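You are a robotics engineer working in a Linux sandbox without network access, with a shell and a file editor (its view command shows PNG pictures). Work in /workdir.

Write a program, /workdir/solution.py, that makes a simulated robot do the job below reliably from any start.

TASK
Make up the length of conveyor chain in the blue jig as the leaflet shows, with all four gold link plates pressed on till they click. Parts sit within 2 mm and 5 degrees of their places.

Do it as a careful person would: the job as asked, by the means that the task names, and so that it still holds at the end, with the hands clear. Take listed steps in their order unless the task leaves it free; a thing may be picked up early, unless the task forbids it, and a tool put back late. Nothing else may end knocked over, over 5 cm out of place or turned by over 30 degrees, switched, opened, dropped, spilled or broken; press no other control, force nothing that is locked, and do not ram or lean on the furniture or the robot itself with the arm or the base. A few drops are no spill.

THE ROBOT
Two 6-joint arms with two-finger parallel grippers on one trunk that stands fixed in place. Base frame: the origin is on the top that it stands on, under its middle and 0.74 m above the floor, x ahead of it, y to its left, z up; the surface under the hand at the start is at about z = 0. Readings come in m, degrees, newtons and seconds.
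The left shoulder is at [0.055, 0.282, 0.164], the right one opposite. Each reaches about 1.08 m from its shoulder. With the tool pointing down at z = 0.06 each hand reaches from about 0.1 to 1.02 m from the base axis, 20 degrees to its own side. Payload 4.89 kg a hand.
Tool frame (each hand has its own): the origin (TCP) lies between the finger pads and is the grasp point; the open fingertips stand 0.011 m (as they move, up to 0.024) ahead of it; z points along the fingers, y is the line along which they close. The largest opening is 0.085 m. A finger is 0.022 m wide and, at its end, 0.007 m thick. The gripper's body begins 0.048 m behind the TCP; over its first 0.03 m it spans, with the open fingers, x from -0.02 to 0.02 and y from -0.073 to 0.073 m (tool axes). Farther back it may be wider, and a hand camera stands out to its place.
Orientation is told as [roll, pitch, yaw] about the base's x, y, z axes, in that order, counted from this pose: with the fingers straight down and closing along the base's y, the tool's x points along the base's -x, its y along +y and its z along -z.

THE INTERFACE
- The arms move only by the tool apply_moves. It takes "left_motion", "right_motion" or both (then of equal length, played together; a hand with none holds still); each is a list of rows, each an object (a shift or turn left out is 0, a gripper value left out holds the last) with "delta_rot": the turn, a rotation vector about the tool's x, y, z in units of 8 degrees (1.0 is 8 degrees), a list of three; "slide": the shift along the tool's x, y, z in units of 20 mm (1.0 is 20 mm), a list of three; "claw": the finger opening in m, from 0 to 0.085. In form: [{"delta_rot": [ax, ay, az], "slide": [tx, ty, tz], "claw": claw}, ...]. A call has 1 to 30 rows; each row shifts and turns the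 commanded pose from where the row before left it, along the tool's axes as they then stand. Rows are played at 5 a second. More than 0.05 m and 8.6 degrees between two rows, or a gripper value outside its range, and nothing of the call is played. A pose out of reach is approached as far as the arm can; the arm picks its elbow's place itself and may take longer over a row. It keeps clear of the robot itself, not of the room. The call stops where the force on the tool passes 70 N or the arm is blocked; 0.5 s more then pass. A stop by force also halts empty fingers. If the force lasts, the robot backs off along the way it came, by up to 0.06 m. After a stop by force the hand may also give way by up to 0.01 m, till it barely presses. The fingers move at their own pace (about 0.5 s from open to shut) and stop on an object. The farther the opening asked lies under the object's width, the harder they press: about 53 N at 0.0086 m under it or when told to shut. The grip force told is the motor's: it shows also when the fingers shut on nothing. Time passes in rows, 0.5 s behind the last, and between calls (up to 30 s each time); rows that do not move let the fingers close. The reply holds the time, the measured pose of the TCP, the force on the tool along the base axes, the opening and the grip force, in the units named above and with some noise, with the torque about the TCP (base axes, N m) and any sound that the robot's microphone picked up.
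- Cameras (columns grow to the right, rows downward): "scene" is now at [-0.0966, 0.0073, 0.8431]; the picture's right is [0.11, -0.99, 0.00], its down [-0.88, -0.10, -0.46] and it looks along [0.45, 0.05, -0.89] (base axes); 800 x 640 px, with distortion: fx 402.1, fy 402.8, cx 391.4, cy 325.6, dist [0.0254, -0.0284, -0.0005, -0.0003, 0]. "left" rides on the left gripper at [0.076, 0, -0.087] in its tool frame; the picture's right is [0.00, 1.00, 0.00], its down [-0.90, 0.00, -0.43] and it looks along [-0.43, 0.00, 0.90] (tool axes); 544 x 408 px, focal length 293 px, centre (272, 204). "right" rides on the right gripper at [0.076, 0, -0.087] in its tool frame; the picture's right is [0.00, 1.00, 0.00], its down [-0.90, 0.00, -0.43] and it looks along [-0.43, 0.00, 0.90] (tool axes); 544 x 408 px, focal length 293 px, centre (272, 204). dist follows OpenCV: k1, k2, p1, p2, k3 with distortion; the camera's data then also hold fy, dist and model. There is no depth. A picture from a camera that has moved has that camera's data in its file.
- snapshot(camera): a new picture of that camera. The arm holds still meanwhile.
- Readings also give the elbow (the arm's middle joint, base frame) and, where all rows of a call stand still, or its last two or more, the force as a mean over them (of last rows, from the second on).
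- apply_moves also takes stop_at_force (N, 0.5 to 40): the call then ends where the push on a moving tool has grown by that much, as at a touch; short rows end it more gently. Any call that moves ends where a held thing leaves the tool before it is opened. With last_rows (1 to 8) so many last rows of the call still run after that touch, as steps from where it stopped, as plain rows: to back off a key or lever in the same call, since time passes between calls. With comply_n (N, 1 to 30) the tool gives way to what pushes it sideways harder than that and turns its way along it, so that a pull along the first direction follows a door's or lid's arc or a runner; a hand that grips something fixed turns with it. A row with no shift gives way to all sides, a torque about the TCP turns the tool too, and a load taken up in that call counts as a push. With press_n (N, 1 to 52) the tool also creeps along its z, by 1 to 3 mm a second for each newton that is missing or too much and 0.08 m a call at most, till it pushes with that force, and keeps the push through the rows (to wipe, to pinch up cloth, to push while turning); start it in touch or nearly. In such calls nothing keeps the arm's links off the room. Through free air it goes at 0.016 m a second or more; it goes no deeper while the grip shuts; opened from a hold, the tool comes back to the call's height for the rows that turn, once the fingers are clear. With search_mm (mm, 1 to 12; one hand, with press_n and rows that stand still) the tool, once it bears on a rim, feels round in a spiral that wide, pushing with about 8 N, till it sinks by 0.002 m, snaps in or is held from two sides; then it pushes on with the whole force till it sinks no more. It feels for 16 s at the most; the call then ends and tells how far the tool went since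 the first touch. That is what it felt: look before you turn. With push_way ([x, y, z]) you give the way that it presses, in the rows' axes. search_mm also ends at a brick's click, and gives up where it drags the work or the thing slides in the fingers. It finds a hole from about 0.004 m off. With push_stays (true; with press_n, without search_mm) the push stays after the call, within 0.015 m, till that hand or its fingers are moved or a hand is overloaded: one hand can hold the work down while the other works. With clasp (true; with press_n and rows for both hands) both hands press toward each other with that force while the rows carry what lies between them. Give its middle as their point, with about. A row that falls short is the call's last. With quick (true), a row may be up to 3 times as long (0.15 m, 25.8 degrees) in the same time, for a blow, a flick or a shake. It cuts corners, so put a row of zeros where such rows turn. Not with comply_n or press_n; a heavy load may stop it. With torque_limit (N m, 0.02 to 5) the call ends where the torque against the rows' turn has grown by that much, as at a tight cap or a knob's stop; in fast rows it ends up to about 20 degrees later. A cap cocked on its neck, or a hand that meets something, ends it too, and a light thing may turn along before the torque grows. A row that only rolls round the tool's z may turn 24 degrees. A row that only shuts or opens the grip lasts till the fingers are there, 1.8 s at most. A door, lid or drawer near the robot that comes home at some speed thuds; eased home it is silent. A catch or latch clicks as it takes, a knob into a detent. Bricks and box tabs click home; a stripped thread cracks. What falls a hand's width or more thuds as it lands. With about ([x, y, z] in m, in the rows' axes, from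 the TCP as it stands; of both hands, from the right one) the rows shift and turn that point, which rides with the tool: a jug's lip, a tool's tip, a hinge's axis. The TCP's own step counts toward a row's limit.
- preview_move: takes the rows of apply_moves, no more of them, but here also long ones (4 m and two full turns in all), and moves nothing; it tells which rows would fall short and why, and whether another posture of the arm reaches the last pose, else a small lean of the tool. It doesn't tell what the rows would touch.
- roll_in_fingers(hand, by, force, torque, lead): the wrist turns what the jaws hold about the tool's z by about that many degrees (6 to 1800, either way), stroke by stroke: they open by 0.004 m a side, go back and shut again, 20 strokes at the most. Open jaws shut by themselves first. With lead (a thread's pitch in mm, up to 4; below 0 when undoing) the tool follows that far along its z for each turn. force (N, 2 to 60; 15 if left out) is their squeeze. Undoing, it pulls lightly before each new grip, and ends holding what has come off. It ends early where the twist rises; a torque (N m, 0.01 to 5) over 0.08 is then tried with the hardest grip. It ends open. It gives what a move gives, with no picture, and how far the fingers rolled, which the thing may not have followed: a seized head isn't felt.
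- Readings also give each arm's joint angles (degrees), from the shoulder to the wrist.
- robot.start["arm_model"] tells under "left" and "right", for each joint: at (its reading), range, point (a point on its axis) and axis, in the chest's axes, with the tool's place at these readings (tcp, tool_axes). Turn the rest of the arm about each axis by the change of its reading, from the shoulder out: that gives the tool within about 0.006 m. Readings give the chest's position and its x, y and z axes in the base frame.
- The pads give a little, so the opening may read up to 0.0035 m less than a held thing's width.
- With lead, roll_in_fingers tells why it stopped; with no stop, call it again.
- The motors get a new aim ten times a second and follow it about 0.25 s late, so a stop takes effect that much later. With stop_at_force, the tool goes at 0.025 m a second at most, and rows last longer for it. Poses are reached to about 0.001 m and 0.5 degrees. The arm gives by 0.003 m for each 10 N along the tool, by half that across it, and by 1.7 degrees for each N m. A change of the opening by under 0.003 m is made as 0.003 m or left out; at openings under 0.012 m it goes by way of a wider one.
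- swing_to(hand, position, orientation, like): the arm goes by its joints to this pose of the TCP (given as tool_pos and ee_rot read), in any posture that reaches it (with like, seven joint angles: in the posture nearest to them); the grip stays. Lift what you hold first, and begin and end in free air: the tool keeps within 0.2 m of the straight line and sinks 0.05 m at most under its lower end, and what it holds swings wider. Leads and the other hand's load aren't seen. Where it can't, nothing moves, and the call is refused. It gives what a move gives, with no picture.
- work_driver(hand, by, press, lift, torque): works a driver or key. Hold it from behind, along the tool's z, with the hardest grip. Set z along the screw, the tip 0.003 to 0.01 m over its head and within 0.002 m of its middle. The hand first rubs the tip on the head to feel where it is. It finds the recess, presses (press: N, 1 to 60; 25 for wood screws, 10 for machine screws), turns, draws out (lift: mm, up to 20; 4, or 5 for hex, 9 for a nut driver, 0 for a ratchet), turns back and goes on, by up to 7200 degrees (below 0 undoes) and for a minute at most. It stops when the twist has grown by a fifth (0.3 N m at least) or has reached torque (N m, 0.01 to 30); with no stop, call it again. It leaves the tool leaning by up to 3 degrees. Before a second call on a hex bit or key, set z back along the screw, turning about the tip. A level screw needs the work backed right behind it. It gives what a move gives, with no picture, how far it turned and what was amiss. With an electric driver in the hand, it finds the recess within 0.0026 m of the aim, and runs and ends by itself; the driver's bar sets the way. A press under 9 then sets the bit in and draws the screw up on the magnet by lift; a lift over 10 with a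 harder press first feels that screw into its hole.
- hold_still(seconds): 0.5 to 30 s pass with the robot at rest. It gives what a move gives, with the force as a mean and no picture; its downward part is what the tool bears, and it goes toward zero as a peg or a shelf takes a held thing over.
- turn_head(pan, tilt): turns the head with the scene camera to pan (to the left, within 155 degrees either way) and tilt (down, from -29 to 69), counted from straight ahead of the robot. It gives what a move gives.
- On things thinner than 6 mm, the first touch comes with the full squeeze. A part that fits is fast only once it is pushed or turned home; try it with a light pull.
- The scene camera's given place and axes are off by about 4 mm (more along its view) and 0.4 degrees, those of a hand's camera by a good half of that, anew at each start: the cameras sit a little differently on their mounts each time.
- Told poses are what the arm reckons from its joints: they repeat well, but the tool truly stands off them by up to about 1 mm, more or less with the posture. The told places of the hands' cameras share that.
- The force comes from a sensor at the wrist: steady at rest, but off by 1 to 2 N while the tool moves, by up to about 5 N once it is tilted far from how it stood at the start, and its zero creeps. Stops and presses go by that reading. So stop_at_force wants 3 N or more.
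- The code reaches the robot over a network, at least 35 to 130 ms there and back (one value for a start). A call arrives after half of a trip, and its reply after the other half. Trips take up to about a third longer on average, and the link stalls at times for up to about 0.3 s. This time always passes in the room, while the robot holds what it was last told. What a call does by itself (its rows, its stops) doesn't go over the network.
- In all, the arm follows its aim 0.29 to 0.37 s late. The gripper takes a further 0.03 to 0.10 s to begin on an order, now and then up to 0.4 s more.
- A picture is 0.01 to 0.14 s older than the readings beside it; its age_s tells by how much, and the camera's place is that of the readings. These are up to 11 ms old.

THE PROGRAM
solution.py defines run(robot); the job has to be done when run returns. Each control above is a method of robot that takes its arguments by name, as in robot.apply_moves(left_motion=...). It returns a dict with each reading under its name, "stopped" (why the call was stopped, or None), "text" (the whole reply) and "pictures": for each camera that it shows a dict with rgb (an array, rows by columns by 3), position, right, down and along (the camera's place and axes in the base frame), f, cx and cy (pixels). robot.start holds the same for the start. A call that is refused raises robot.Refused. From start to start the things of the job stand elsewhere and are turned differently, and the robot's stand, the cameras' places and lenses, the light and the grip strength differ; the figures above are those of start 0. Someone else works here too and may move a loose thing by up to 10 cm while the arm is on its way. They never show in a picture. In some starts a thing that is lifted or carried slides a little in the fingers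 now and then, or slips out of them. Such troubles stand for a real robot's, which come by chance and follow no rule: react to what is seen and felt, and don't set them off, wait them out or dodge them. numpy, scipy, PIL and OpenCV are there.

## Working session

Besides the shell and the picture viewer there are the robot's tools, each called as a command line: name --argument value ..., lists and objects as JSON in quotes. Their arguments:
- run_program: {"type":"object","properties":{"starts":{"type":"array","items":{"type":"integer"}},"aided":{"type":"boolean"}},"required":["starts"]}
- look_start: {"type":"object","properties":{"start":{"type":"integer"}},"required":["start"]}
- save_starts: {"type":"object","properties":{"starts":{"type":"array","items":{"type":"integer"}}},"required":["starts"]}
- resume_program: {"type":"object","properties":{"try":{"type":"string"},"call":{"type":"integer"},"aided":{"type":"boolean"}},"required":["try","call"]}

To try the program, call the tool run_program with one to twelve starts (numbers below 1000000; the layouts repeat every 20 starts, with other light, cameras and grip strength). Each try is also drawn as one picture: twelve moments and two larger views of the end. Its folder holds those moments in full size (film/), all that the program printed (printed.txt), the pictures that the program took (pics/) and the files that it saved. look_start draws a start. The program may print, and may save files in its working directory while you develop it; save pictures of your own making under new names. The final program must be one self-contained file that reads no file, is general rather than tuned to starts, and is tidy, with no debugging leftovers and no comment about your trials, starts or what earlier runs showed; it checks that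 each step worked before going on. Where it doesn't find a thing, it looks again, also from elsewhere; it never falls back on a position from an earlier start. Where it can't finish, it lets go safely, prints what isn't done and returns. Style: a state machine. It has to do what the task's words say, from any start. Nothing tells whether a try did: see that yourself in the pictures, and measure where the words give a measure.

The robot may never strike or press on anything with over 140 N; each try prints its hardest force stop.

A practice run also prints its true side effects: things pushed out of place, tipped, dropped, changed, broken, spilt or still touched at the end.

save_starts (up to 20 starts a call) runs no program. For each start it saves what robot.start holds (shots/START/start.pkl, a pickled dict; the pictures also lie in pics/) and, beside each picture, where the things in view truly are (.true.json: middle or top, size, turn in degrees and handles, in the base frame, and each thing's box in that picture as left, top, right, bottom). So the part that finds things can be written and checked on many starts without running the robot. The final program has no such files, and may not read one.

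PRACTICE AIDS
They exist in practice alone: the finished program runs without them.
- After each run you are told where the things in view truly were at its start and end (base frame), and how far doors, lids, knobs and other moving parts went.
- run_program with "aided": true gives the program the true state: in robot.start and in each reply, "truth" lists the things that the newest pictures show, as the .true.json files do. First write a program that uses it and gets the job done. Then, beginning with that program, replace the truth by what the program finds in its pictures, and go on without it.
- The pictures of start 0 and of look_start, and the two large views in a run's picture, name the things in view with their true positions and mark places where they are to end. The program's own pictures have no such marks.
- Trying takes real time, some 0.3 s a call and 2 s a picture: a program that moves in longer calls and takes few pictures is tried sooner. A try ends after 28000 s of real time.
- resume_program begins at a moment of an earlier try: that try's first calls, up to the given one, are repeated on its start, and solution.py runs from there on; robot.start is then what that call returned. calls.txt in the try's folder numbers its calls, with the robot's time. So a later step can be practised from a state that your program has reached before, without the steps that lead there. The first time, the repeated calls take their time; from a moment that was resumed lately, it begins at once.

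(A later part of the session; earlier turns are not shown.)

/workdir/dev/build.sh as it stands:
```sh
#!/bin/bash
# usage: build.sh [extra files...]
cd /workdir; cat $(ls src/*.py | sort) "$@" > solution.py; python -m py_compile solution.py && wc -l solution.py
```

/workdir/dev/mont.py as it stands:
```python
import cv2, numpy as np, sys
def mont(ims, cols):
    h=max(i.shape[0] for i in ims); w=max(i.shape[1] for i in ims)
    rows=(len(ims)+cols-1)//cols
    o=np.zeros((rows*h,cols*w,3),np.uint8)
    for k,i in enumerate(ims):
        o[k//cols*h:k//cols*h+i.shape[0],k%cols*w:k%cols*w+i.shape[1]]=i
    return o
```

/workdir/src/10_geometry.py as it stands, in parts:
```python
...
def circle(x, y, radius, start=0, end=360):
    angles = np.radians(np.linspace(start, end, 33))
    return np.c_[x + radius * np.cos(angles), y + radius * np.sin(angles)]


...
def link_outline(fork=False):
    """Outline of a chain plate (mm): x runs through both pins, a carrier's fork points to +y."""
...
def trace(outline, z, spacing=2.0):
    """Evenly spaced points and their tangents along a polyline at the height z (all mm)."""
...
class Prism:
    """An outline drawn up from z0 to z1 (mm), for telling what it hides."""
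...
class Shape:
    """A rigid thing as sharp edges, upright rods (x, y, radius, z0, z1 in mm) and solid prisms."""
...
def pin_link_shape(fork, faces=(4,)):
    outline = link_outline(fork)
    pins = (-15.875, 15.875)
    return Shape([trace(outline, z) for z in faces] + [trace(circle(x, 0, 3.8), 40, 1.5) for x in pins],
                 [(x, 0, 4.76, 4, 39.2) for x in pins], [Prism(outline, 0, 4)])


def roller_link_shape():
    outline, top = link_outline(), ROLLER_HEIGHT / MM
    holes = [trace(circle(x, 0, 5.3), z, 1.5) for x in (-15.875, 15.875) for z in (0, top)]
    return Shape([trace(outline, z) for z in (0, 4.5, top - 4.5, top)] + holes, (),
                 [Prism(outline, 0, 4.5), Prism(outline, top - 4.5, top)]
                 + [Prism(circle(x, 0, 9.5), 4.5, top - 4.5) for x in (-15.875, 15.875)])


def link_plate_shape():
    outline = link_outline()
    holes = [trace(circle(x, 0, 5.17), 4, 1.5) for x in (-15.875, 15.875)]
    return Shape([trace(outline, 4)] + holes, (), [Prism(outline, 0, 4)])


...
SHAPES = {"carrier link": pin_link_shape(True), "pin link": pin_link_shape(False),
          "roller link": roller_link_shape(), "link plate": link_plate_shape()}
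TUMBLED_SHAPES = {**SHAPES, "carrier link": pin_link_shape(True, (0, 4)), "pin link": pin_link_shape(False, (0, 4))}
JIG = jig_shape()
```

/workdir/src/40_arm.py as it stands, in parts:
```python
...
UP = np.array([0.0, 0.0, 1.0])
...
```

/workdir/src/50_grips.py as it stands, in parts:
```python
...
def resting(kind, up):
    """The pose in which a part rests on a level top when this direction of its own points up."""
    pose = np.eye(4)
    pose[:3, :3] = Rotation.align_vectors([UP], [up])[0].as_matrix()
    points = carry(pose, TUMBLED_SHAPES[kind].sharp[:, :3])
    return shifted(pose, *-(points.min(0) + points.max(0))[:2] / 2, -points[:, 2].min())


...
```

```bash
cd /workdir; cat src/50_grips.py src/60_measure.py src/65_plans.py
```

```text
# ---------------------------------------------------------------------------------- grips and seats

HOVER = 0.085
CARRY = 0.064


@dataclass(eq=False)
class Grip:
    """A way to hold a part: the tool's pose in the part's frame, and the width between the pads."""
    hold: np.ndarray
    width: float
    cost: float

    def lowest(self, part):
        """The height of the fingertips' lowest corner while they close on the part."""
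        corners = [(x, side * (self.width / 2 + 0.012), fingertip_reach(self.width))
                   for x in (-0.011, 0.011) for side in (-1, 1)]
        return carry(part @ self.hold, corners)[:, 2].min()


def grips(turn, width, point, depth, leans=(0,), cost=0.0):
    """Grips (all mm) that close across the part or, with turn 90, along it; the part's `point` lies
    `depth` behind the fingertips, and the tool leans about the closing line."""
    back = frame((0, 0, depth * MM - fingertip_reach(width * MM)))
    return [Grip(frame(np.multiply(point, MM), (0, lean, turn)) @ tool_pose((0, 0, 0), flip) @ back, width * MM,
                 cost + abs(lean) / 30) for lean in leans for flip in (0, 180)]


LEANS = (-20, 20, -35, 35)
BY_THE_PINS = grips(90, 41.3, (0, 0, 30), 10) + grips(90, 41.3, (0, 0, 30), 10, LEANS, 2)
PLACING_GRIPS = {"carrier link": BY_THE_PINS, "pin link": BY_THE_PINS,
                 "roller link": grips(0, 23, (0, 0, 26), 24) + grips(0, 23, (0, 0, 26), 8, LEANS, 2),
                 "link plate": grips(0, 23, (0, 0, 2), 1.7)}
ALL_ROUND, FROM_THE_PINS = range(-180, 180, 8), range(-112, 113, 8)
TURNING_PIN_LINKS = (grips(90, 41.3, (0, 0, 20), 5, FROM_THE_PINS) + grips(90, 41.3, (0, 0, 20), -1, FROM_THE_PINS)
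                     + grips(90, 56.75, (0, 0, 2), 4, ALL_ROUND)
                     + grips(0, 9.5, (15.875, 0, 26), 6, FROM_THE_PINS) + grips(0, 9.5, (-15.875, 0, 26), 6, FROM_THE_PINS))
TURNING_GRIPS = {"carrier link": TURNING_PIN_LINKS, "pin link": TURNING_PIN_LINKS, "link plate": [],
                 "roller link": grips(90, 56.75, (0, 0, 26.3), 4, ALL_ROUND) + grips(90, 56.75, (0, 0, 2.25), 4, ALL_ROUND)}


def resting(kind, up):
    """The pose in which a part rests on a level top when this direction of its own points up."""
    pose = np.eye(4)
    pose[:3, :3] = Rotation.align_vectors([UP], [up])[0].as_matrix()
    points = carry(pose, TUMBLED_SHAPES[kind].sharp[:, :3])
    return shifted(pose, *-(points.min(0) + points.max(0))[:2] / 2, -points[:, 2].min())


ON_ITS_SIDE = (0, 0.977, -0.215)
TUMBLES = {"carrier link": [ON_ITS_SIDE, (0.974, -0.073, -0.215), (-0.974, -0.073, -0.215), (0, -0.55, -0.835), (0, 0, -1)],
           "pin link": [ON_ITS_SIDE, (0, 0, -1)], "roller link": [(0, 1, 0)], "link plate": []}


@dataclass(eq=False)
class Seat:
    """Where one part belongs in the jig."""
    kind: str
    number: int
    pitches: int
    z: float
    filled: bool = False
    setbacks: int = 0

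    def __str__(self):
        return f"{self.kind} {self.number}"

    def pose(self, jig):
        return jig @ frame((self.pitches * PITCH, 0, self.z))

    def poses(self, jig):
        """The seat's pose either way round, except for a carrier link, whose fork has one way."""
        return [self.pose(jig)] + [self.pose(jig) @ HALF_TURN] * (self.kind != "carrier link")


def seats_in_order():
    layers = (("carrier link", (-3, 1), JIG_TOP), ("pin link", (-1, 3), JIG_TOP),
              ("roller link", (-4, -2, 0, 2, 4), JIG_TOP + PLATE_THICK),
              ("link plate", (-3, -1, 1, 3), JIG_TOP + PLATE_THICK + ROLLER_HEIGHT))
    return [Seat(kind, number, pitches, z) for kind, places, z in layers for number, pitches in enumerate(places, 1)]

# ---------------------------------------------------------------------------------- measuring

SURE = 0.62


def best_of(fits):
    return max(fits, key=lambda fit: fit.score, default=Fit(np.eye(4), 0.0, 0))


def calibrate(cell, arm, jig):
    """Look at the jig from all round, and solve for its pose and for the camera's mounting error."""
    stations = [jig @ frame((along, 0, HOVER), (0, lean, 90 + turn)) @ FINGERS_DOWN
                for along, turn, lean in ((0, 0, 0), (0, 0, -30), (0.1, 90, 0), (-0.1, -90, 0), (0, 180, 0))]
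    sightings = []
    for station in sorted(stations, key=lambda pose: -arm.inward * arm.roll(pose)):
        if not cell.travel(arm, station, claw=0.085):
            continue
        view = arm.look()
        fit = best_of(view.fit(JIG, guess, (5, 5, 5, 2, 2, 2)) for guess in view.sweep(JIG, [jig], 0.025, keep=3))
        dbg("jig", view, JIG, fit)  # DBG
        if fit.score > SURE:
            points = view.outline(JIG, fit.pose)[0]
            sightings.append((view, points, view.project(carry(fit.pose, points))))
    if len(sightings) < 3:
        raise Setback(f"the {arm.hand} camera did not get a clear sight of the jig")
    level = frame((*jig[:2, 3], 0), (0, 0, yaw_of(jig)))

    def misfit(step):
        misses = [0.15 * step / (3, 3, 3, 0.4, 0.4, 0.4, 50, 50, 1, 0.2, 0.2, 10)]
        for view, points, pixels in sightings:
            view.pose = view.told @ twist(step[:6])
            misses.append((view.project(carry(level @ twist(step[6:]), points)) - pixels).ravel() / len(points) ** 0.5)
        return np.concatenate(misses)

    solution = least_squares(misfit, np.zeros(12), diff_step=1e-4, x_scale=1.0)
    print("calib", arm.hand, solution.x[:6], (level @ twist(solution.x[6:]))[:3, 3] / MM, solution.x[9:], np.sqrt(2 * solution.cost / len(sightings)))  # DBG
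    if np.sqrt(2 * solution.cost / len(sightings)) > 1.5:
        raise Setback(f"the {arm.hand} camera's sights of the jig do not agree")
    arm.mount_error, arm.jig = twist(solution.x[:6]), level @ twist(solution.x[6:])


LYING_FLAT = (3, 3, 0.5, 0.2, 0.2, 6)
LYING_ANYHOW = (3, 3, 3, 8, 8, 8)


def shape_of(kind, pose):
    return (SHAPES if tilt_of(pose) < 20 else TUMBLED_SHAPES)[kind]


def find_resting(view, kind, spot, radius, levels, ups, slack):
    """Fits of a part that rests near the spot, on one of the levels, with one of its sides up."""
    fits = []
    for level, up in product(levels, ups):
        rest = resting(kind, up)
        shape = shape_of(kind, rest)
        half_turn_alike = kind != "carrier link" and (kind == "roller link" or abs(up[2]) == 1)
        guesses = [frame((*spot, level), (0, 0, turn)) @ rest for turn in range(0, 180 if half_turn_alike else 360, 8)]
        for guess in view.sweep(shape, guesses, radius):
            nearer = view.sweep(shape, [guess], 0.006, keep=1)[0]
            fits.append(view.fit(shape, nearer, slack))
    return fits


def find_in_hand(view, kind, grip, held):
    """How a part sits in the fingers; it may have slid or swung between the pads."""
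    pads = view.tool @ frame((0, 0, fingertip_reach(grip.width) - 0.008))
    shape, slack = SHAPES[kind], (2, 0.5, 2, 0.5, 4, 2)
    fit = view.fit(shape, view.tool @ held, slack, pads)
    if fit.score < 0.7:
        slides = [pads @ twist((dx, 0, dz, 0, swing, 0)) @ inverse(pads) @ view.tool @ held
                  for dx, dz, swing in product((-6, -3, 0, 3, 6), (-3, 0, 3, 6, 9), (-16, -8, 0, 8, 16))]
        rough = sorted((view.fit(shape, guess, slack, pads, (4,)) for guess in slides), key=lambda fit: -fit.score)
        fit = best_of([fit] + [view.fit(shape, guess.pose, slack, pads) for guess in rough[:6]])
    return fit

# ---------------------------------------------------------------------------------- planning a pick

LOOK_OVER = 0.06
SWING_HEIGHT = 0.14


@dataclass(eq=False)
class Plan:
    """Which arm takes a part by which grip; `landing` is where it is set down, if not in the jig."""
    cost: float
    arm: Arm
    grip: Grip
    landing: np.ndarray = None


def over(grasp):
    """The pose from which a part is looked at for the last time and the fingers go down."""
    return at_height(grasp, max(HOVER, grasp[2, 3] + (LOOK_OVER if tilt_of(grasp) < 160 else 0.035)))


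def placing_plans(cell, seat, part):
    """Ways to take an upright part straight to its seat."""
    plans = []
    for grip, arm in product(PLACING_GRIPS[seat.kind], cell.arms):
        grasp = part @ grip.hold
        plans.append(Plan(grip.cost + cell.effort(arm, [over(grasp), grasp, shifted(grasp, dz=CARRY)])
                          + min(cell.crowding(arm, [pose @ grip.hold]) for pose in seat.poses(arm.jig)), arm, grip))
    return sorted((plan for plan in plans if plan.cost < np.inf), key=lambda plan: plan.cost)


def turning_plans(cell, table, kind, part, floor):
    """Ways to stand a tumbled part up: leaning one way to take it and the other way to set it down.
    Where one swing won't do, it is laid on its side first, or just brought out into the open."""
    clutter, spots = table.clutter(part[:2, 3]), table.free_spots(part[:2, 3])
    rests = [(0, resting(kind, UP))] + [(0, resting(kind, -UP))] * (kind == "roller link")
    rests += [(20 if part[2, :3] @ up > 0.8 else 10, resting(kind, up)) for up in TUMBLES[kind][:1]]
    rests += [(20, resting(kind, part[2, :3]))]

    def headroom(arm, pose):
        body = arm.body(pose, check=False)[SHOULDER_BEADS:-len(FINGERS)]
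        return min((body[:, 2] - body[:, 3]).min() - floor, gap_between(body, clutter))

    swings = []
    for grip, (rank, rest) in product(TURNING_GRIPS[kind], rests):
        leans = 180 - tilt_of(part @ grip.hold), 180 - tilt_of(rest @ grip.hold)
        lowest = min(grip.lowest(part) - floor, grip.lowest(rest))
        if max(leans) < 68 and lowest > 0.0005:
            swings.append((rank + max(leans) / 20 + 0.5 * (grip.width > 0.05), grip, rest))
    for cost, grip, rest in sorted(swings, key=lambda swing: swing[0]):
        grasp = part @ grip.hold
        for arm in cell.arms:
            if headroom(arm, grasp) < 0.004 or cell.crowding(arm, [over(grasp), grasp]) > 2:
                continue
            landings = [frame((*spot, arm.jig[2, 3]), (0, 0, turn)) @ rest for spot in spots for turn in range(0, 360, 45)]
            landings.sort(key=lambda pose: np.linalg.norm(untwist(inverse(grasp) @ pose @ grip.hold) * (1, 1, 1, 3, 3, 3)))
            for landing in landings:
                tool = landing @ grip.hold
                if headroom(arm, tool) > 0.004 and cell.crowding(arm, [tool, at_height(tool, SWING_HEIGHT)]) < 0.2:
                    yield Plan(cost, arm, grip, landing)
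                    break
```

```bash
cd /workdir; cat src/70_job.py; cat dev/dbg.py; cat dev/core.py; ls runs shots | head -60
```

```text
# ---------------------------------------------------------------------------------- the job

SETBACKS_PER_PART = 5
MATERIAL = {"carrier link": "steel", "pin link": "steel", "roller link": "black", "link plate": "gold"}


class Job:
    """The state machine: each state is a method that returns the next state, or None at the end."""

    def __init__(self, robot):
        self.robot = robot
        self.cell = Cell(robot)
        self.seats = seats_in_order()
        self.seat = self.seats[0]
        self.arm = self.cell.arms[0]
        self.jig = self.table = None
        self.leads, self.misses = [], []
        self.lead = self.part = self.plan = self.held = self.goal = self.lost_at = None

    def run(self):
        state = self.rise
        while state:
            if state.__name__ in ("locate", "survey"):  # DBG
                print(f"[{self.arm.reply['time']}] {state.__name__} {self.seat}")  # DBG
            try:
                state = state()
            except (Setback, self.robot.Refused) as trouble:
                print(f"{self.seat}: {trouble}")
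                self.seat.setbacks += 1
                if state == self.give_up:
                    break
                state = self.recover if self.seat.setbacks < SETBACKS_PER_PART else self.give_up
        missing = [str(seat) for seat in self.seats if not seat.filled]
        print("Not done: " + ", ".join(missing) if missing else "The chain is made up, with all four plates clicked on.")

    # helpers

    @property
    def floor(self):
        """The table's height as the arm in use reckons it."""
        return self.arm.jig[2, 3]

    @property
    def play(self):
        """The opening that lets the fingers pass the part."""
        return self.plan.grip.width + (0.008 if self.plan.landing is None else 0.016)

    def holding(self):
        return self.held is not None and self.arm.squeeze > 10 and self.arm.opening > 0.004

    def look(self):
        return self.arm.look([(SHAPES[seat.kind], seat.pose(self.arm.jig)) for seat in self.seats if seat.filled])

    def view_from_above(self, spot, height, ahead=0.025, avoid=None):
        """Bring whichever hand has room over the spot, and take a picture."""
        options = [(arm, tool_pose((*spot, height), arm.heading(spot) + turn) @ frame((-ahead, 0, 0)))
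                   for arm in self.cell.arms for turn in range(-135, 136, 45)]
        if avoid is not None:
            options = [(arm, pose) for arm, pose in options if pose[:3, 0] @ avoid[:3, 0] < 0.5]
        for arm, pose in sorted(options, key=lambda option: self.cell.effort(option[0], [option[1]]))[:6]:
            if self.cell.travel(arm, pose, claw=0.085):
                self.arm = arm
                return self.look()
        raise Setback("no hand has room to look there")

    def miss(self, why):
        self.misses.append(self.lead)
        return Setback(why)

    # getting ready

    def rise(self):
        for arm in self.cell.arms:
            arm.go(at_height(arm.aim, max(arm.aim[2, 3], 0.34)), within=0.008)
        self.robot.turn_head(pan=0, tilt=66)
        return self.survey

    def survey(self):
        self.cell.park_both()
        view = View(self.robot.snapshot(camera="scene")["pictures"]["scene"])
        self.table = TableMap(view, self.cell.spheres())
        self.cell.solids = self.table.solids()
        if self.jig is None:
            fit = best_of(view.fit(JIG, guess, (10, 10, 0.5, 0.2, 0.2, 3)) for guess in self.table.jig_guesses())
            if fit.score < SURE:
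                raise Setback("the jig is not to be seen")
            self.jig = fit.pose
        self.leads = self.table.leads(self.jig)
        print([(l.kind[:3], *np.round(l.spot * 1000).astype(int).tolist(), l.doubt) for l in self.leads])  # DBG
        return self.calibrate

    def calibrate(self):
        for self.arm in self.cell.arms[::-1]:
            if self.arm.jig is None:
                calibrate(self.cell, self.arm, self.jig)
        return self.choose

    # one part after the other

    def choose(self):
        self.seat = next((seat for seat in self.seats if not seat.filled), self.seats[-1])
        if self.seat.filled:
            return self.finish
        kind, home = self.seat.kind, self.seat.pose(self.jig)[:2, 3]

        def doubt(lead):
            missed = sum(np.linalg.norm(miss.spot - lead.spot) < 0.03 for miss in self.misses)
            return lead.doubt + (lead.kind != kind) + missed + np.linalg.norm(lead.spot - home)

        leads = [lead for lead in self.leads if MATERIAL[lead.kind] == MATERIAL[kind]]
        if not leads:
            raise Setback("no such part is to be seen")
        self.lead = min(leads, key=doubt)
        return self.locate

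    def locate(self):
        kind, spot = self.seat.kind, self.lead.spot
        view = self.view_from_above(spot, 0.11)
        levels = [self.floor + level for level in ((REST_TOP, 0) if kind == "link plate" else (0,))]
        fit = best_of(find_resting(view, kind, spot, 0.035, levels, [UP], LYING_FLAT))
        dbg("locate", view, SHAPES[kind], fit)  # DBG
        if fit.score < 0.72:
            fit = best_of([fit, *find_resting(view, kind, spot, 0.035, [self.floor], TUMBLES[kind], (3, 3, 1, 2, 2, 6))])
            dbg("tumbled", view, shape_of(kind, fit.pose), fit)  # DBG
        if fit.score < SURE:
            raise self.miss("it does not lie where it seemed to")
        if kind == "pin link" and any(view.fit(shape_of("carrier link", fit.pose), fit.pose @ turn, LYING_FLAT).score > SURE + 0.1
                                      for turn in (np.eye(4), HALF_TURN)):
            raise self.miss("that is a carrier link")
        self.part = fit.pose
        return self.approach

    def approach(self):
        kind = self.seat.kind
        if tilt_of(self.part) < 30:
            plans = placing_plans(self.cell, self.seat, self.part)
        else:
            plans = turning_plans(self.cell, self.table, kind, self.part, self.floor)
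        for self.plan in islice(plans, 6):
            grasp = self.part @ self.plan.grip.hold
            if self.cell.travel(self.plan.arm, over(grasp), [grasp], claw=0.085):
                self.arm = self.plan.arm
                break
        else:
            raise self.miss("no hand has room to take it")
        print(f"  grip {self.plan.cost:.1f}", self.arm.hand, self.plan.grip.width, round(180 - tilt_of(grasp)), None if self.plan.landing is None else (self.plan.landing[:3, 3], round(tilt_of(self.plan.landing)), round(180 - tilt_of(self.plan.landing @ self.plan.grip.hold))))  # DBG
        view, shape = self.look(), shape_of(kind, self.part)
        slack = LYING_FLAT if tilt_of(self.part) < 1.5 else (3, 3, 1, 2, 2, 4)
        fit = best_of(view.fit(shape, guess, slack) for guess in [self.part, *view.sweep(shape, [self.part], 0.006, keep=2)])
        dbg("approach", view, shape, fit, self.part)  # DBG
        if fit.score < SURE - 0.07:
            raise self.miss("it is no longer where it was")
        self.part = fit.pose
        return self.pick

    def pick(self):
        arm, grip = self.arm, self.plan.grip
        grasp = self.part @ grip.hold
        arm.grip(self.play)
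        start = arm.aim[2, 3] - grasp[2, 3]
        if arm.lower(grasp, (start - 0.008, start - 0.016, 0.004)):
            raise self.miss("the fingers met something on the way down")
        if self.seat.kind == "link plate":
            arm.lower(grasp, [-0.004], pace=0.001, touch=4)
        else:
            arm.lower(grasp, [0], pace=0.002)
        arm.grip(0)
        print("  gripped", arm.opening, arm.squeeze, untwist(inverse(grasp) @ arm.pose))  # DBG
        if abs(arm.opening + 0.001 - grip.width) > 0.004:
            raise self.miss("the fingers did not get hold of it")
        self.held = inverse(grip.hold)
        self.leads.remove(self.lead)
        if self.plan.landing is not None:
            arm.go(at_height(arm.aim, SWING_HEIGHT), pace=0.02)
            return self.set_down
        arm.go(shifted(arm.aim, dz=max(CARRY - self.part[2, 3], 0.02)), pace=0.02)
        return self.bring

    def set_down(self):
        arm, landing = self.arm, self.plan.landing
        tool = landing @ inverse(self.held)
        if not self.cell.travel(arm, at_height(tool, SWING_HEIGHT), [tool]):
            raise Setback("there is no room to set it down")
        arm.go(shifted(tool, dz=0.03))
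        arm.lower(tool, [0.006]) or arm.lower(tool, [-0.012], pace=0.002, touch=4)
        print("  landed", untwist(inverse(tool) @ arm.pose), arm.force)  # DBG
        self.held = None
        arm.grip(self.play)
        arm.go(at_height(arm.aim, 0.12), pace=0.02)
        self.lead = Lead(landing[:2, 3], self.seat.kind)
        self.leads.append(self.lead)
        return self.locate

    def bring(self):
        arm, seat = self.arm, self.seat
        for self.goal in sorted(seat.poses(arm.jig), key=lambda pose: self.cell.effort(arm, [pose @ inverse(self.held)])):
            home = self.goal @ inverse(self.held)
            if self.cell.travel(arm, shifted(home, dz=CARRY - seat.z), [home]):
                return self.align
        raise Setback("the hand has no room over the jig")

    def align(self):
        view = self.arm.look()
        fit = find_in_hand(view, self.seat.kind, self.plan.grip, self.held)
        dbg("held", view, SHAPES[self.seat.kind], fit, view.tool @ self.held)  # DBG
        if fit.score < 0.5:
            raise Setback("it is not to be made out in the fingers")
        self.held = inverse(view.tool) @ fit.pose
        return self.insert

    def insert(self):
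        arm, seat = self.arm, self.seat
        home = self.goal @ inverse(self.held)
        pocket = MATERIAL[seat.kind] == "steel"
        mouth, near_enough = (0.007, 0.002) if pocket else (JIG_TOP + PIN_HEIGHT - seat.z, 0.004)
        arm.heard.clear()
        arm.go(shifted(home, dz=CARRY - seat.z))
        if arm.lower(home, (mouth + 0.009, mouth + 0.006, mouth + 0.003)):
            raise Setback("it met something on the way down")
        off = untwist(inverse(self.goal) @ arm.pose @ self.held)  # DBG
        arm.lower(home, [-0.002], pace=0.002, touch=10)
        print("  mouth", off[[0, 1, 3, 4, 5]], "down", untwist(inverse(self.goal) @ arm.pose @ self.held)[:3], arm.force)  # DBG
        if arm.pose[2, 3] - home[2, 3] > near_enough:
            arm.play([{}, {}], press_n=8, search_mm=2.5, push_way=(-home[2, :3]).tolist())
            print("  search", untwist(inverse(self.goal) @ arm.pose @ self.held), arm.force)  # DBG
        if arm.pose[2, 3] - home[2, 3] > near_enough or not self.holding():
            raise Setback("it did not go in")
        self.held = None
        self.leads = [lead for lead in self.leads if lead is not self.lead]
        arm.grip(self.play)
        return self.press if seat.kind == "link plate" and not arm.heard else self.check

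    def press(self):
        """Push the plate home with the fingertips, which pass on either side of the pins."""
        arm = self.arm
        arm.go(shifted(arm.aim, dz=0.014))
        arm.grip(0.012)
        top = self.goal @ frame((0, 0, PLATE_THICK + fingertip_reach(0.012))) @ FINGERS_DOWN
        top = max((top, top @ HALF_TURN), key=lambda pose: pose[:3, 0] @ arm.aim[:3, 0])
        arm.lower(top, (0.009, 0.006, -0.004), pace=0.002)
        print("  touched", untwist(inverse(top) @ arm.pose), arm.force)  # DBG
        while not arm.heard and arm.force[2] < 54 and top[2, 3] - arm.aim[2, 3] < 0.028:
            if arm.move(shifted(arm.aim, dz=-0.004), pace=0.002):
                break
        print("  pressed", arm.heard, untwist(inverse(top) @ arm.pose), arm.force, arm.opening, (arm.pose[2, 3] - arm.aim[2, 3]) / MM)  # DBG
        return self.check

    def check(self):
        arm, seat = self.arm, self.seat
        arm.go(at_height(arm.aim, HOVER + 0.012), pace=0.02)
        arm.grip(0.085)
        view = self.look()
        fit = view.fit(SHAPES[seat.kind], self.goal, (1, 1, 1, 1, 1, 2))
        dbg("placed", view, SHAPES[seat.kind], fit, self.goal)  # DBG
        off = np.abs(untwist(inverse(self.goal) @ fit.pose))
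        if fit.score < 0.5 or off[:3].max() > 1.6 or off[3:].max() > 4:
            raise Setback("it does not sit right")
        if seat.kind == "link plate" and not arm.heard:
            raise Setback("it has not clicked")
        seat.filled = True
        return self.choose

    # troubles and endings

    def recover(self):
        arm = self.arm
        if self.holding():
            arm.go(shifted(arm.aim, dz=max(CARRY - (arm.aim @ self.held)[2, 3], 0)), pace=0.01)
            return self.bring if self.plan.landing is None else self.set_down
        if self.held is not None:
            self.lost_at, self.held = arm.pose[:2, 3], None
            print("LOST at", arm.pose[:3, 3] / MM, arm.reply["time"])  # DBG
        if arm.aim[2, 3] < HOVER + 0.01:
            arm.grip(min(arm.opening + 0.008 * (arm.squeeze > 10), 0.085))
            arm.go(at_height(arm.aim, HOVER + 0.02), pace=0.02)
        return self.survey

    def give_up(self):
        return self.finish

    def finish(self):
        self.cell.park_both()
        return None


def run(robot):
    import contextlib  # DBG
    with open("log.txt", "w") as log, contextlib.redirect_stdout(log):  # DBG
        Job(robot).run()  # DBG
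    print("".join(l[:110].rstrip() + "\n" for l in open("log.txt") if not l.startswith(("  ", "[", "calib")))[-700:]); return  # DBG
    Job(robot).run()


np.set_printoptions(precision=2, suppress=True, linewidth=200)
DBG_N = [0]


def dbg(tag, view, shape, fit, ref=None):
    DBG_N[0] += 1
    print(f"  #{DBG_N[0]} {tag} score {fit.score:.2f} n {fit.count} at", fit.pose[:3, 3] / MM, f"yaw {yaw_of(fit.pose):.1f} tilt {tilt_of(fit.pose):.1f}",
          "" if ref is None else untwist(inverse(ref) @ fit.pose))
    im = view.image[..., ::-1]
    im = cv2.resize(np.clip(im * 130 / np.percentile(im, 70), 0, 255).astype(np.uint8), None, fx=2, fy=2, interpolation=cv2.INTER_CUBIC)
    P, T = view.outline(shape, fit.pose)
    c = view.size / 2
    if len(P):
        px, n, o, s = view.edges_near(fit.pose, P, T, 1.5)
        c = (px.min(0) + px.max(0)) / 2
        for u, a, b in zip(px, o, s):
            cv2.circle(im, tuple(np.round((u + .5) * 2 - .5).astype(int)), 1, (0, 255, 0) if abs(a) < .75 and b > 1.2 * view.faint else (0, 0, 255), -1)
    if shape is not JIG and fit.score > 0.5:
        x, y = ((np.clip(c, 100, view.size - 100) - 100) * 2).astype(int)
        im = im[y:y + 400, x:x + 400]
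    else:
        im = cv2.resize(im, (533, 400), interpolation=cv2.INTER_AREA)
    im = np.ascontiguousarray(im[::-1, ::-1])
    cv2.putText(im, f"{DBG_N[0]} {tag} {fit.score:.2f}", (5, 18), 0, 0.6, (0, 255, 255), 2)
    cv2.imwrite(f"d{DBG_N[0]:03d}_{tag}.jpg", im)
import glob,pickle,json,sys
sys.path.insert(0,'/workdir/dev')
exec(compile(''.join(open(f).read() for f in sorted(glob.glob('/workdir/src/*.py'))),'core_src','exec'))
from mont import mont
np.set_printoptions(precision=2,suppress=True,linewidth=170)
def pic(path):
    if path.endswith('pkl'): return list(pickle.load(open(path,'rb'))['pictures'].values())[0]
    d=json.load(open(path[:-4]+'.json')); d['rgb']=cv2.imread(path)[...,::-1].copy(); return d
NOM=np.eye(4); NOM[:3,:3]=np.array([[0,1,0],[-.9027,0,-.4303],[-.4303,0,.9027]]).T; NOM[:3,3]=[.076,0,-.087]
def hview(path,err=np.eye(4),opening=0.085):
    v=View(pic(path),err); v.screens=[(finger_shape(opening),v.pose@inverse(NOM))]; return v
def draw(v,items,sc=2,crop=None,gain=None):
    im=v.image[...,::-1]; im=np.clip(im*(gain or 130/np.percentile(im,70)),0,255).astype(np.uint8)
    im=cv2.resize(im,None,fx=sc,fy=sc,interpolation=cv2.INTER_CUBIC); allp=[]
    for sh,pose in items:
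        P,T=v.outline(sh,pose)
        if len(P)==0: continue
        px,n,o,s=v.edges_near(pose,P,T,1.5); allp.append(px)
        for u,a,b in zip(px,o,s): cv2.circle(im,tuple(np.round((u+.5)*sc-.5).astype(int)),1,(0,255,0) if abs(a)<.75 and b>1.2*v.faint else (0,0,255),-1)
    if crop and allp:
        c=np.vstack(allp); c=(c.min(0)+c.max(0))/2; c=np.clip(c,crop/2,v.size-crop/2); x,y=((c-crop/2)*sc).astype(int); im=im[y:y+crop*sc,x:x+crop*sc]
    return np.ascontiguousarray(im[::-1,::-1] if v.size[0]<600 else im)
runs:
002_start0
003_start20
004_start0
005_start1
005_start2
005_start3
005_start4
006_start0
007_start0
008_start1
008_start2
008_start3
008_start4
009_start4
010_start4

shots:
0
1
10
11
12
13
14
15
16
17
18
19
2
3
4
5
6
7
8
9
```

```bash
cd /workdir; python - <<'E'
import re
p='src/10_geometry.py'; s=open(p).read()
s=s.replace('''def link_plate_shape():
    outline = link_outline()
    holes = [trace(circle(x, 0, 5.17), 4, 1.5) for x in (-15.875, 15.875)]
    return Shape([trace(outline, 4)] + holes, (), [Prism(outline, 0, 4)])''','''def link_plate_shape(faces=(4,)):
    outline = link_outline()
    holes = [trace(circle(x, 0, 5.17), z, 1.5) for x in (-15.875, 15.875) for z in faces]
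    return Shape([trace(outline, z) for z in faces] + holes, (), [Prism(outline, 0, 4)])''')
s=s.replace('''TUMBLED_SHAPES = {**SHAPES, "carrier link": pin_link_shape(True, (0, 4)), "pin link": pin_link_shape(False, (0, 4))}''',
'''TUMBLED_SHAPES = {"carrier link": pin_link_shape(True, (0, 4)), "pin link": pin_link_shape(False, (0, 4)),
                  "roller link": roller_link_shape(), "link plate": link_plate_shape((0, 4))}''')
open(p,'w').write(s)
E
dev/build.sh dev/dbg.py; cd dev; python -c "
from core import *
for k in SHAPES: print(k, resting(k,UP)[:3,3]*1000)"; cat /workdir/shots/0/pics/000_scene.true.json | head -c 3000
```

```text
1388 solution.py
carrier link [ -0.01 -22.81   0.  ]
pin link [0. 0. 0.]
roller link [0. 0. 0.]
link plate [0. 0. 0.]
{"time_s": 0.0, "things": [{"name": "roller link", "centre": [0.195, 0.066, 0.014], "size": [0.057, 0.024, 0.029], "yaw": 16.0, "tilt": 0, "foot_top_z": [0.0, 0.029], "box": [378, 362, 391, 392]}, {"name": "roller link", "centre": [0.217, 0.149, 0.014], "size": [0.057, 0.024, 0.029], "yaw": -173.0, "tilt": 0, "foot_top_z": [0.0, 0.029], "box": [342, 349, 355, 378]}, {"name": "roller link", "centre": [0.615, 0.288, 0.014], "size": [0.057, 0.024, 0.029], "yaw": 36.0, "tilt": 0, "foot_top_z": [0.0, 0.029], "box": [313, 209, 330, 231]}, {"name": "roller link", "centre": [0.253, 0.268, 0.014], "size": [0.057, 0.024, 0.029], "yaw": -24.0, "tilt": 0, "foot_top_z": [0.0, 0.029], "box": [288, 330, 310, 357]}, {"name": "roller link", "centre": [0.347, 0.426, 0.014], "size": [0.057, 0.024, 0.029], "yaw": 41.0, "tilt": 0, "foot_top_z": [0.0, 0.029], "box": [233, 289, 253, 313]}, {"name": "carrier link", "centre": [0.433, -0.18, 0.02], "size": [0.057, 0.07, 0.04], "yaw": -48.0, "tilt": 0, "foot_top_z": [0.0, 0.04], "box": [480,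 281, 514, 312]}, {"name": "pin link", "centre": [0.118, -0.201, 0.02], "size": [0.057, 0.025, 0.04], "yaw": 69.0, "tilt": 0, "foot_top_z": [0.0, 0.04], "box": [494, 417, 523, 437]}, {"name": "carrier link", "centre": [0.259, -0.345, 0.02], "size": [0.057, 0.07, 0.04], "yaw": 175.0, "tilt": 0, "foot_top_z": [0.0, 0.04], "box": [556, 353, 590, 384]}, {"name": "pin link", "centre": [0.185, -0.052, 0.02], "size": [0.057, 0.025, 0.04], "yaw": -65.0, "tilt": 0, "foot_top_z": [0.0, 0.04], "box": [425, 379, 450, 397]}, {"name": "link plate", "centre": [0.491, 0.15, 0.016], "size": [0.057, 0.024, 0.004], "yaw": -3.0, "tilt": 0, "foot_top_z": [0.014, 0.018], "box": [359, 252, 371, 272]}, {"name": "link plate", "centre": [0.489, 0.092, 0.016], "size": [0.057, 0.024, 0.004], "yaw": -3.0, "tilt": 0, "foot_top_z": [0.014, 0.018], "box": [382, 255, 394, 274]}, {"name": "link plate", "centre": [0.486, 0.034, 0.016], "size": [0.057, 0.024, 0.004], "yaw": -3.0, "tilt": 0, "foot_top_z": [0.014, 0.018], "box": [405, 258, 417, 278]}, {"name": "link plate", "centre": [0.483, -0.024, 0.016], "size": [0.057, 0.024, 0.004], "yaw": -3.0, "tilt": 0, "foot_top_z": [0.014, 0.018], "box": [429, 260, 440, 280]}, {"name": "leaflet", "centre": [0.677, -0.07, 0.133], "size": [0.42, 0.193, 0.265], "yaw": -92.0, "tilt": 0, "foot_top_z": [0.0, 0.265], "box": [373, 104, 572, 253]}, {"name": "plate rest", "centre": [0.487, 0.063, 0.007], "size": [0.23, 0.072, 0.014], "yaw": -93.0, "tilt": 0, "foot_top_z": [0.0, 0.014], "box": [352, 252, 447, 287]}]}
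```

run_program --starts '[1,3,4]'

```text
start 1: the program ran to its end; ended at 469 s after 286 calls; force stops 0; side effects: none; picture: runs/011_start1/film.png
truly, at the start (base frame, m): roller link middle [0.37, 0.408, 0.014], turned 118.0 degrees; roller link middle [0.167, 0.185, 0.014], turned 86.0 degrees; roller link middle [0.172, 0.081, 0.014], turned 139.0 degrees; roller link middle [0.057, 0.242, 0.014], turned -32.0 degrees; roller link middle [0.475, 0.146, 0.014], turned 179.0 degrees; carrier link middle [0.224, -0.318, 0.02], turned -155.0 degrees; pin link middle [0.189, -0.061, 0.02], turned 101.0 degrees; carrier link middle [0.36, -0.378, 0.02], turned -86.0 degrees; pin link middle [0.445, -0.237, 0.02], turned -102.0 degrees; link plate middle [0.456, 0.064, 0.016], turned 7.0 degrees; link plate middle [0.464, 0.007, 0.016], turned 7.0 degrees; link plate middle [0.471, -0.051, 0.016], turned 7.0 degrees; link plate middle [0.478, -0.108, 0.016], turned 7.0 degrees; leaflet middle [0.695, 0.122, 0.133], turned -85.0 degrees; plate rest middle [0.467, -0.022, 0.007], turned -83.0 degrees
truly, at the end (base frame, m): roller link middle [0.311, -0.087, 0.03], turned 89.0 degrees; roller link middle [0.31, 0.167, 0.03], turned 90.0 degrees; roller link middle [0.311, 0.104, 0.03], turned 90.0 degrees; roller link middle [0.31, -0.024, 0.03], turned -89.0 degrees; roller link middle [0.31, 0.04, 0.03], turned 90.0 degrees; carrier link middle [0.333, 0.136, 0.032], turned -90.0 degrees; pin link middle [0.31, 0.072, 0.032], turned 89.0 degrees; carrier link middle [0.333, 0.008, 0.032], turned -90.0 degrees; pin link middle [0.311, -0.055, 0.032], turned -90.0 degrees; link plate middle [0.456, 0.064, 0.016], turned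 7.0 degrees; link plate middle [0.464, 0.007, 0.016], turned 7.0 degrees; link plate middle [0.471, -0.051, 0.016], turned 7.0 degrees; link plate middle [0.478, -0.108, 0.016], turned 7.0 degrees
roller link 5: the right arm fell short
roller link 5: no such part is to be seen
roller link 5: no such part is to be seen
roller link 5: no such part is to be seen
roller link 5: no such part is to be seen
Not done: roller link 5, link plate 1, link plate 2, link plate 3, link plate 4

start 3: the program ran to its end; ended at 511 s after 260 calls; force stops 1, the hardest at 70 N; side effects: none; picture: runs/011_start3/film.png
truly, at the start (base frame, m): roller link middle [0.265, 0.327, 0.014], turned 100.0 degrees; roller link middle [0.357, 0.274, 0.014], turned 31.0 degrees; roller link middle [0.308, 0.198, 0.014], turned -177.0 degrees; roller link middle [0.217, 0.003, 0.014], turned -162.0 degrees; roller link middle [0.451, 0.219, 0.014], turned 51.0 degrees; carrier link middle [0.508, -0.455, 0.02], turned 42.0 degrees; pin link middle [0.172, -0.284, 0.02], turned -62.0 degrees; carrier link middle [0.299, -0.318, 0.02], turned -137.0 degrees; pin link middle [0.419, -0.369, 0.02], turned 176.0 degrees; link plate middle [0.451, 0.127, 0.016], turned 8.0 degrees; link plate middle [0.459, 0.07, 0.016], turned 8.0 degrees; link plate middle [0.467, 0.012, 0.016], turned 8.0 degrees; link plate middle [0.474, -0.045, 0.016], turned 8.0 degrees; leaflet middle [0.662, -0.024, 0.133], turned -99.0 degrees; plate rest middle [0.463, 0.041, 0.007], turned -82.0 degrees
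truly, at the end (base frame, m): roller link middle [0.265, 0.327, 0.014], turned 100.0 degrees; roller link middle [0.357, 0.274, 0.014], turned 31.0 degrees; roller link middle [0.298, -0.614, 0.014], turned 131.0 degrees; roller link middle [0.31, 0.067, 0.03], turned -90.0 degrees; roller link middle [0.451, 0.219, 0.014], turned 51.0 degrees; carrier link middle [0.333, -0.091, 0.032], turned -90.0 degrees; pin link middle [0.311, -0.028, 0.032], turned -90.0 degrees; carrier link middle [0.333, 0.035, 0.032], turned -90.0 degrees; pin link middle [0.31, -0.155, 0.032], turned -90.0 degrees; link plate middle [0.451, 0.127, 0.016], turned 8.0 degrees; link plate middle [0.459, 0.07, 0.016], turned 8.0 degrees; link plate middle [0.467, 0.012, 0.016], turned 8.0 degrees; link plate middle [0.474, -0.045, 0.016], turned 8.0 degrees
pin link 2: stopped in row 5 (left hand): the held thing left the tool; the commanded pose is now the measured
LOST at [ 419.1 -368.9  104.9] 265.1
roller link 1: the right arm fell short
roller link 1: it did not go in
roller link 1: it did not go in
roller link 1: it did not go in
roller link 1: it did not go in
roller link 1: stopped in row 3 (right hand): the force on the tool passed its limit at 70 N (the readings are
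roller link 1: stopped in row 9 (right hand): the held thing left the tool; the commanded pose is now the meas
Not done: roller link 1, roller link 2, roller link 3, roller link 4, roller link 5, link plate 1, link plate

start 4: the program ran to its end; ended at 354 s after 217 calls; force stops 0; side effects: none; picture: runs/011_start4/film.png
truly, at the start (base frame, m): roller link middle [0.265, 0.568, 0.014], turned -62.0 degrees; roller link middle [0.333, 0.395, 0.014], turned -25.0 degrees; roller link middle [0.096, 0.191, 0.014], turned 26.0 degrees; carrier link middle [0.342, -0.247, 0.02], turned 106.0 degrees; pin link middle [0.081, -0.137, 0.02], turned -27.0 degrees; carrier link middle [0.242, -0.139, 0.02], turned 113.0 degrees; pin link middle [0.093, -0.042, 0.02], turned 75.0 degrees; link plate middle [0.438, 0.257, 0.016], turned -5.0 degrees; link plate middle [0.433, 0.2, 0.016], turned -5.0 degrees; link plate middle [0.427, 0.142, 0.016], turned -5.0 degrees; link plate middle [0.422, 0.084, 0.016], turned -5.0 degrees
truly, at the end (base frame, m): roller link middle [0.265, 0.568, 0.014], turned -62.0 degrees; roller link middle [0.336, 0.469, 0.014], turned 83.0 degrees; roller link middle [0.18, 0.407, 0.014], turned -155.0 degrees; roller link middle [0.26, 0.267, 0.03], turned 90.0 degrees; roller link middle [0.26, 0.205, 0.03], turned 90.0 degrees; carrier link middle [0.282, 0.109, 0.032], turned -90.0 degrees; pin link middle [0.26, 0.172, 0.032], turned -90.0 degrees; carrier link middle [0.283, 0.236, 0.032], turned -90.0 degrees; pin link middle [0.261, 0.045, 0.032], turned 90.0 degrees; link plate middle [0.438, 0.257, 0.016], turned -5.0 degrees; link plate middle [0.433, 0.2, 0.016], turned -5.0 degrees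; link plate middle [0.427, 0.142, 0.016], turned -5.0 degrees; link plate middle [0.422, 0.084, 0.016], turned -5.0 degrees
carrier link 2: stopped in row 5 (right hand): the held thing left the tool; the commanded pose is now the mea
LOST at [ 363.4 -239.   106. ] 140.8
roller link 3: no hand has room to look there
roller link 3: no hand has room to look there
roller link 3: no hand has room to look there
roller link 3: no hand has room to look there
roller link 3: no hand has room to look there
Not done: roller link 3, roller link 4, roller link 5, link plate 1, link plate 2, link plate 3, link plate 4
```

```bash
cd /workdir; cut -c1-190 runs/011_start1/log.txt | tail -42; echo; tail -25 runs/011_start1/calls.txt | cut -c1-200
```

```text
  gripped 0.0221 37.4 [-0.2   0.11 -0.6  -0.31  0.41 -0.35]
  #33 held score 0.70 n 156 at [311.7  103.51  64.92] yaw 90.3 tilt 0.3 [-0.79  0.1  -0.18 -0.08  0.19 -0.05]
  mouth [ 0.34 -0.56 -0.07  0.21  0.13] down [0.38 0.01 0.12] [-1.8  1.2  8.6]
  #34 placed score 0.71 n 165 at [311.25 104.1   16.62] yaw 90.2 tilt 0.4 [ 0.72 -0.69 -0.21  0.54  0.01  0.21]
[301.6] locate roller link 3
  #35 locate score 0.79 n 208 at [475.68 146.07   0.81] yaw -0.6 tilt 0.0 
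  grip 0.1 left 0.023 0 None
  #36 approach score 0.86 n 193 at [475.77 146.13   0.64] yaw -0.6 tilt 0.0 [ 0.09  0.06 -0.16 -0.01 -0.01 -0.  ]
  gripped 0.0221 37.7 [-0.14 -0.15  0.32  0.07 -0.08  0.05]
  #37 held score 0.68 n 156 at [311.74  39.49  65.44] yaw -89.8 tilt 0.1 [ 0.77 -0.18  0.59 -0.1  -0.06 -0.05]
  mouth [-0.   -0.55 -0.11  0.01  0.23] down [ 0.25 -0.42  0.81] [-1.3  1.9  8.4]
  #38 placed score 0.66 n 167 at [311.36  40.17  16.52] yaw -89.7 tilt 0.3 [-0.3   0.77 -0.39  0.15 -0.01  0.29]
[337.8] locate roller link 4
  #39 locate score 0.86 n 205 at [ 58.7  240.87  -0.08] yaw 147.6 tilt 0.0 
  grip 0.7 right 0.023 0 None
  #40 approach score 0.86 n 194 at [ 58.49 240.72  -0.13] yaw 147.5 tilt 0.0 [ 0.1   0.24 -0.06 -0.01  0.02 -0.05]
  gripped 0.0221 37.7 [-0.13  0.12  0.94  0.21  0.28 -0.28]
  #41 held score 0.76 n 149 at [312.93 -23.99  66.78] yaw 90.3 tilt 0.6 [ 1.17 -0.65  0.99  0.08 -0.31 -0.06]
  mouth [ 0.11  0.19  0.11  0.25 -0.26] down [1.12 0.42 2.21] [ 0.7 -0.1  1.4]
  #42 placed score 0.68 n 177 at [311.31 -24.99  15.58] yaw 89.7 tilt 0.1 [-0.75 -0.33 -0.43  0.02 -0.1  -0.26]
[396.5] locate roller link 5
  #43 locate score 0.82 n 216 at [371.82 407.58  -0.02] yaw 117.6 tilt 0.0 
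  grip 0.1 right 0.023 0 None
  #44 approach score 0.84 n 194 at [371.62 407.39  -0.13] yaw 117.8 tilt 0.1 [-0.07  0.27 -0.12  0.01  0.03  0.12]
  gripped 0.0235 38.3 [ 0.69 -0.2  -0.26 -0.11 -0.05  0.26]
  #45 held score 0.76 n 161 at [311.21 -86.63  64.17] yaw 91.1 tilt 0.5 [ 3.45 -0.4  -0.27 -0.31 -0.1   1.28]
  mouth [-0.65 -0.24  0.12 -0.15  0.08] down [ 1.55  0.32 33.22] [ 0.3  2.2 -2.1]
  search [ 1.7  -0.42  1.05 -0.25  0.87 -1.62] [-9.6 -1.5  7.7]
roller link 5: the right arm fell short
[454.8] survey roller link 5
[('lin', 467, 65, 0), ('lin', 473, 7, 0), ('lin', 489, -108, 0), ('lin', 482, -51, 0)]
roller link 5: no such part is to be seen
[468.0] survey roller link 5
[('lin', 467, 66, 0), ('lin', 473, 7, 0), ('lin', 488, -108, 0), ('lin', 481, -51, 0)]
roller link 5: no such part is to be seen
[468.0] survey roller link 5
[('lin', 467, 65, 0), ('lin', 472, 7, 0), ('lin', 490, -108, 0), ('lin', 482, -51, 0)]
roller link 5: no such part is to be seen
[468.0] survey roller link 5
[('lin', 466, 65, 0), ('lin', 473, 7, 0), ('lin', 489, -108, 0), ('lin', 481, -51, 0)]
roller link 5: no such part is to be seen
Not done: roller link 5, link plate 1, link plate 2, link plate 3, link plate 4

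262 405.8 s apply_moves
263 407.1 s apply_moves
264 409.6 s apply_moves
265 411.1 s apply_moves
266 412.4 s apply_moves
267 414.1 s apply_moves
268 414.2 s preview_move
269 418.1 s apply_moves
270 418.2 s snapshot
271 420.0 s apply_moves
272 421.1 s apply_moves
273 422.4 s apply_moves
274 423.5 s apply_moves
275 425.3 s apply_moves
276 448.8 s apply_moves
277 450.9 s apply_moves
278 452.2 s apply_moves
279 453.3 s apply_moves
280 454.8 s apply_moves
281 461.7 s apply_moves
282 468.0 s apply_moves
283 468.0 s snapshot
284 468.4 s snapshot
285 468.8 s snapshot
286 469.1 s snapshot
```

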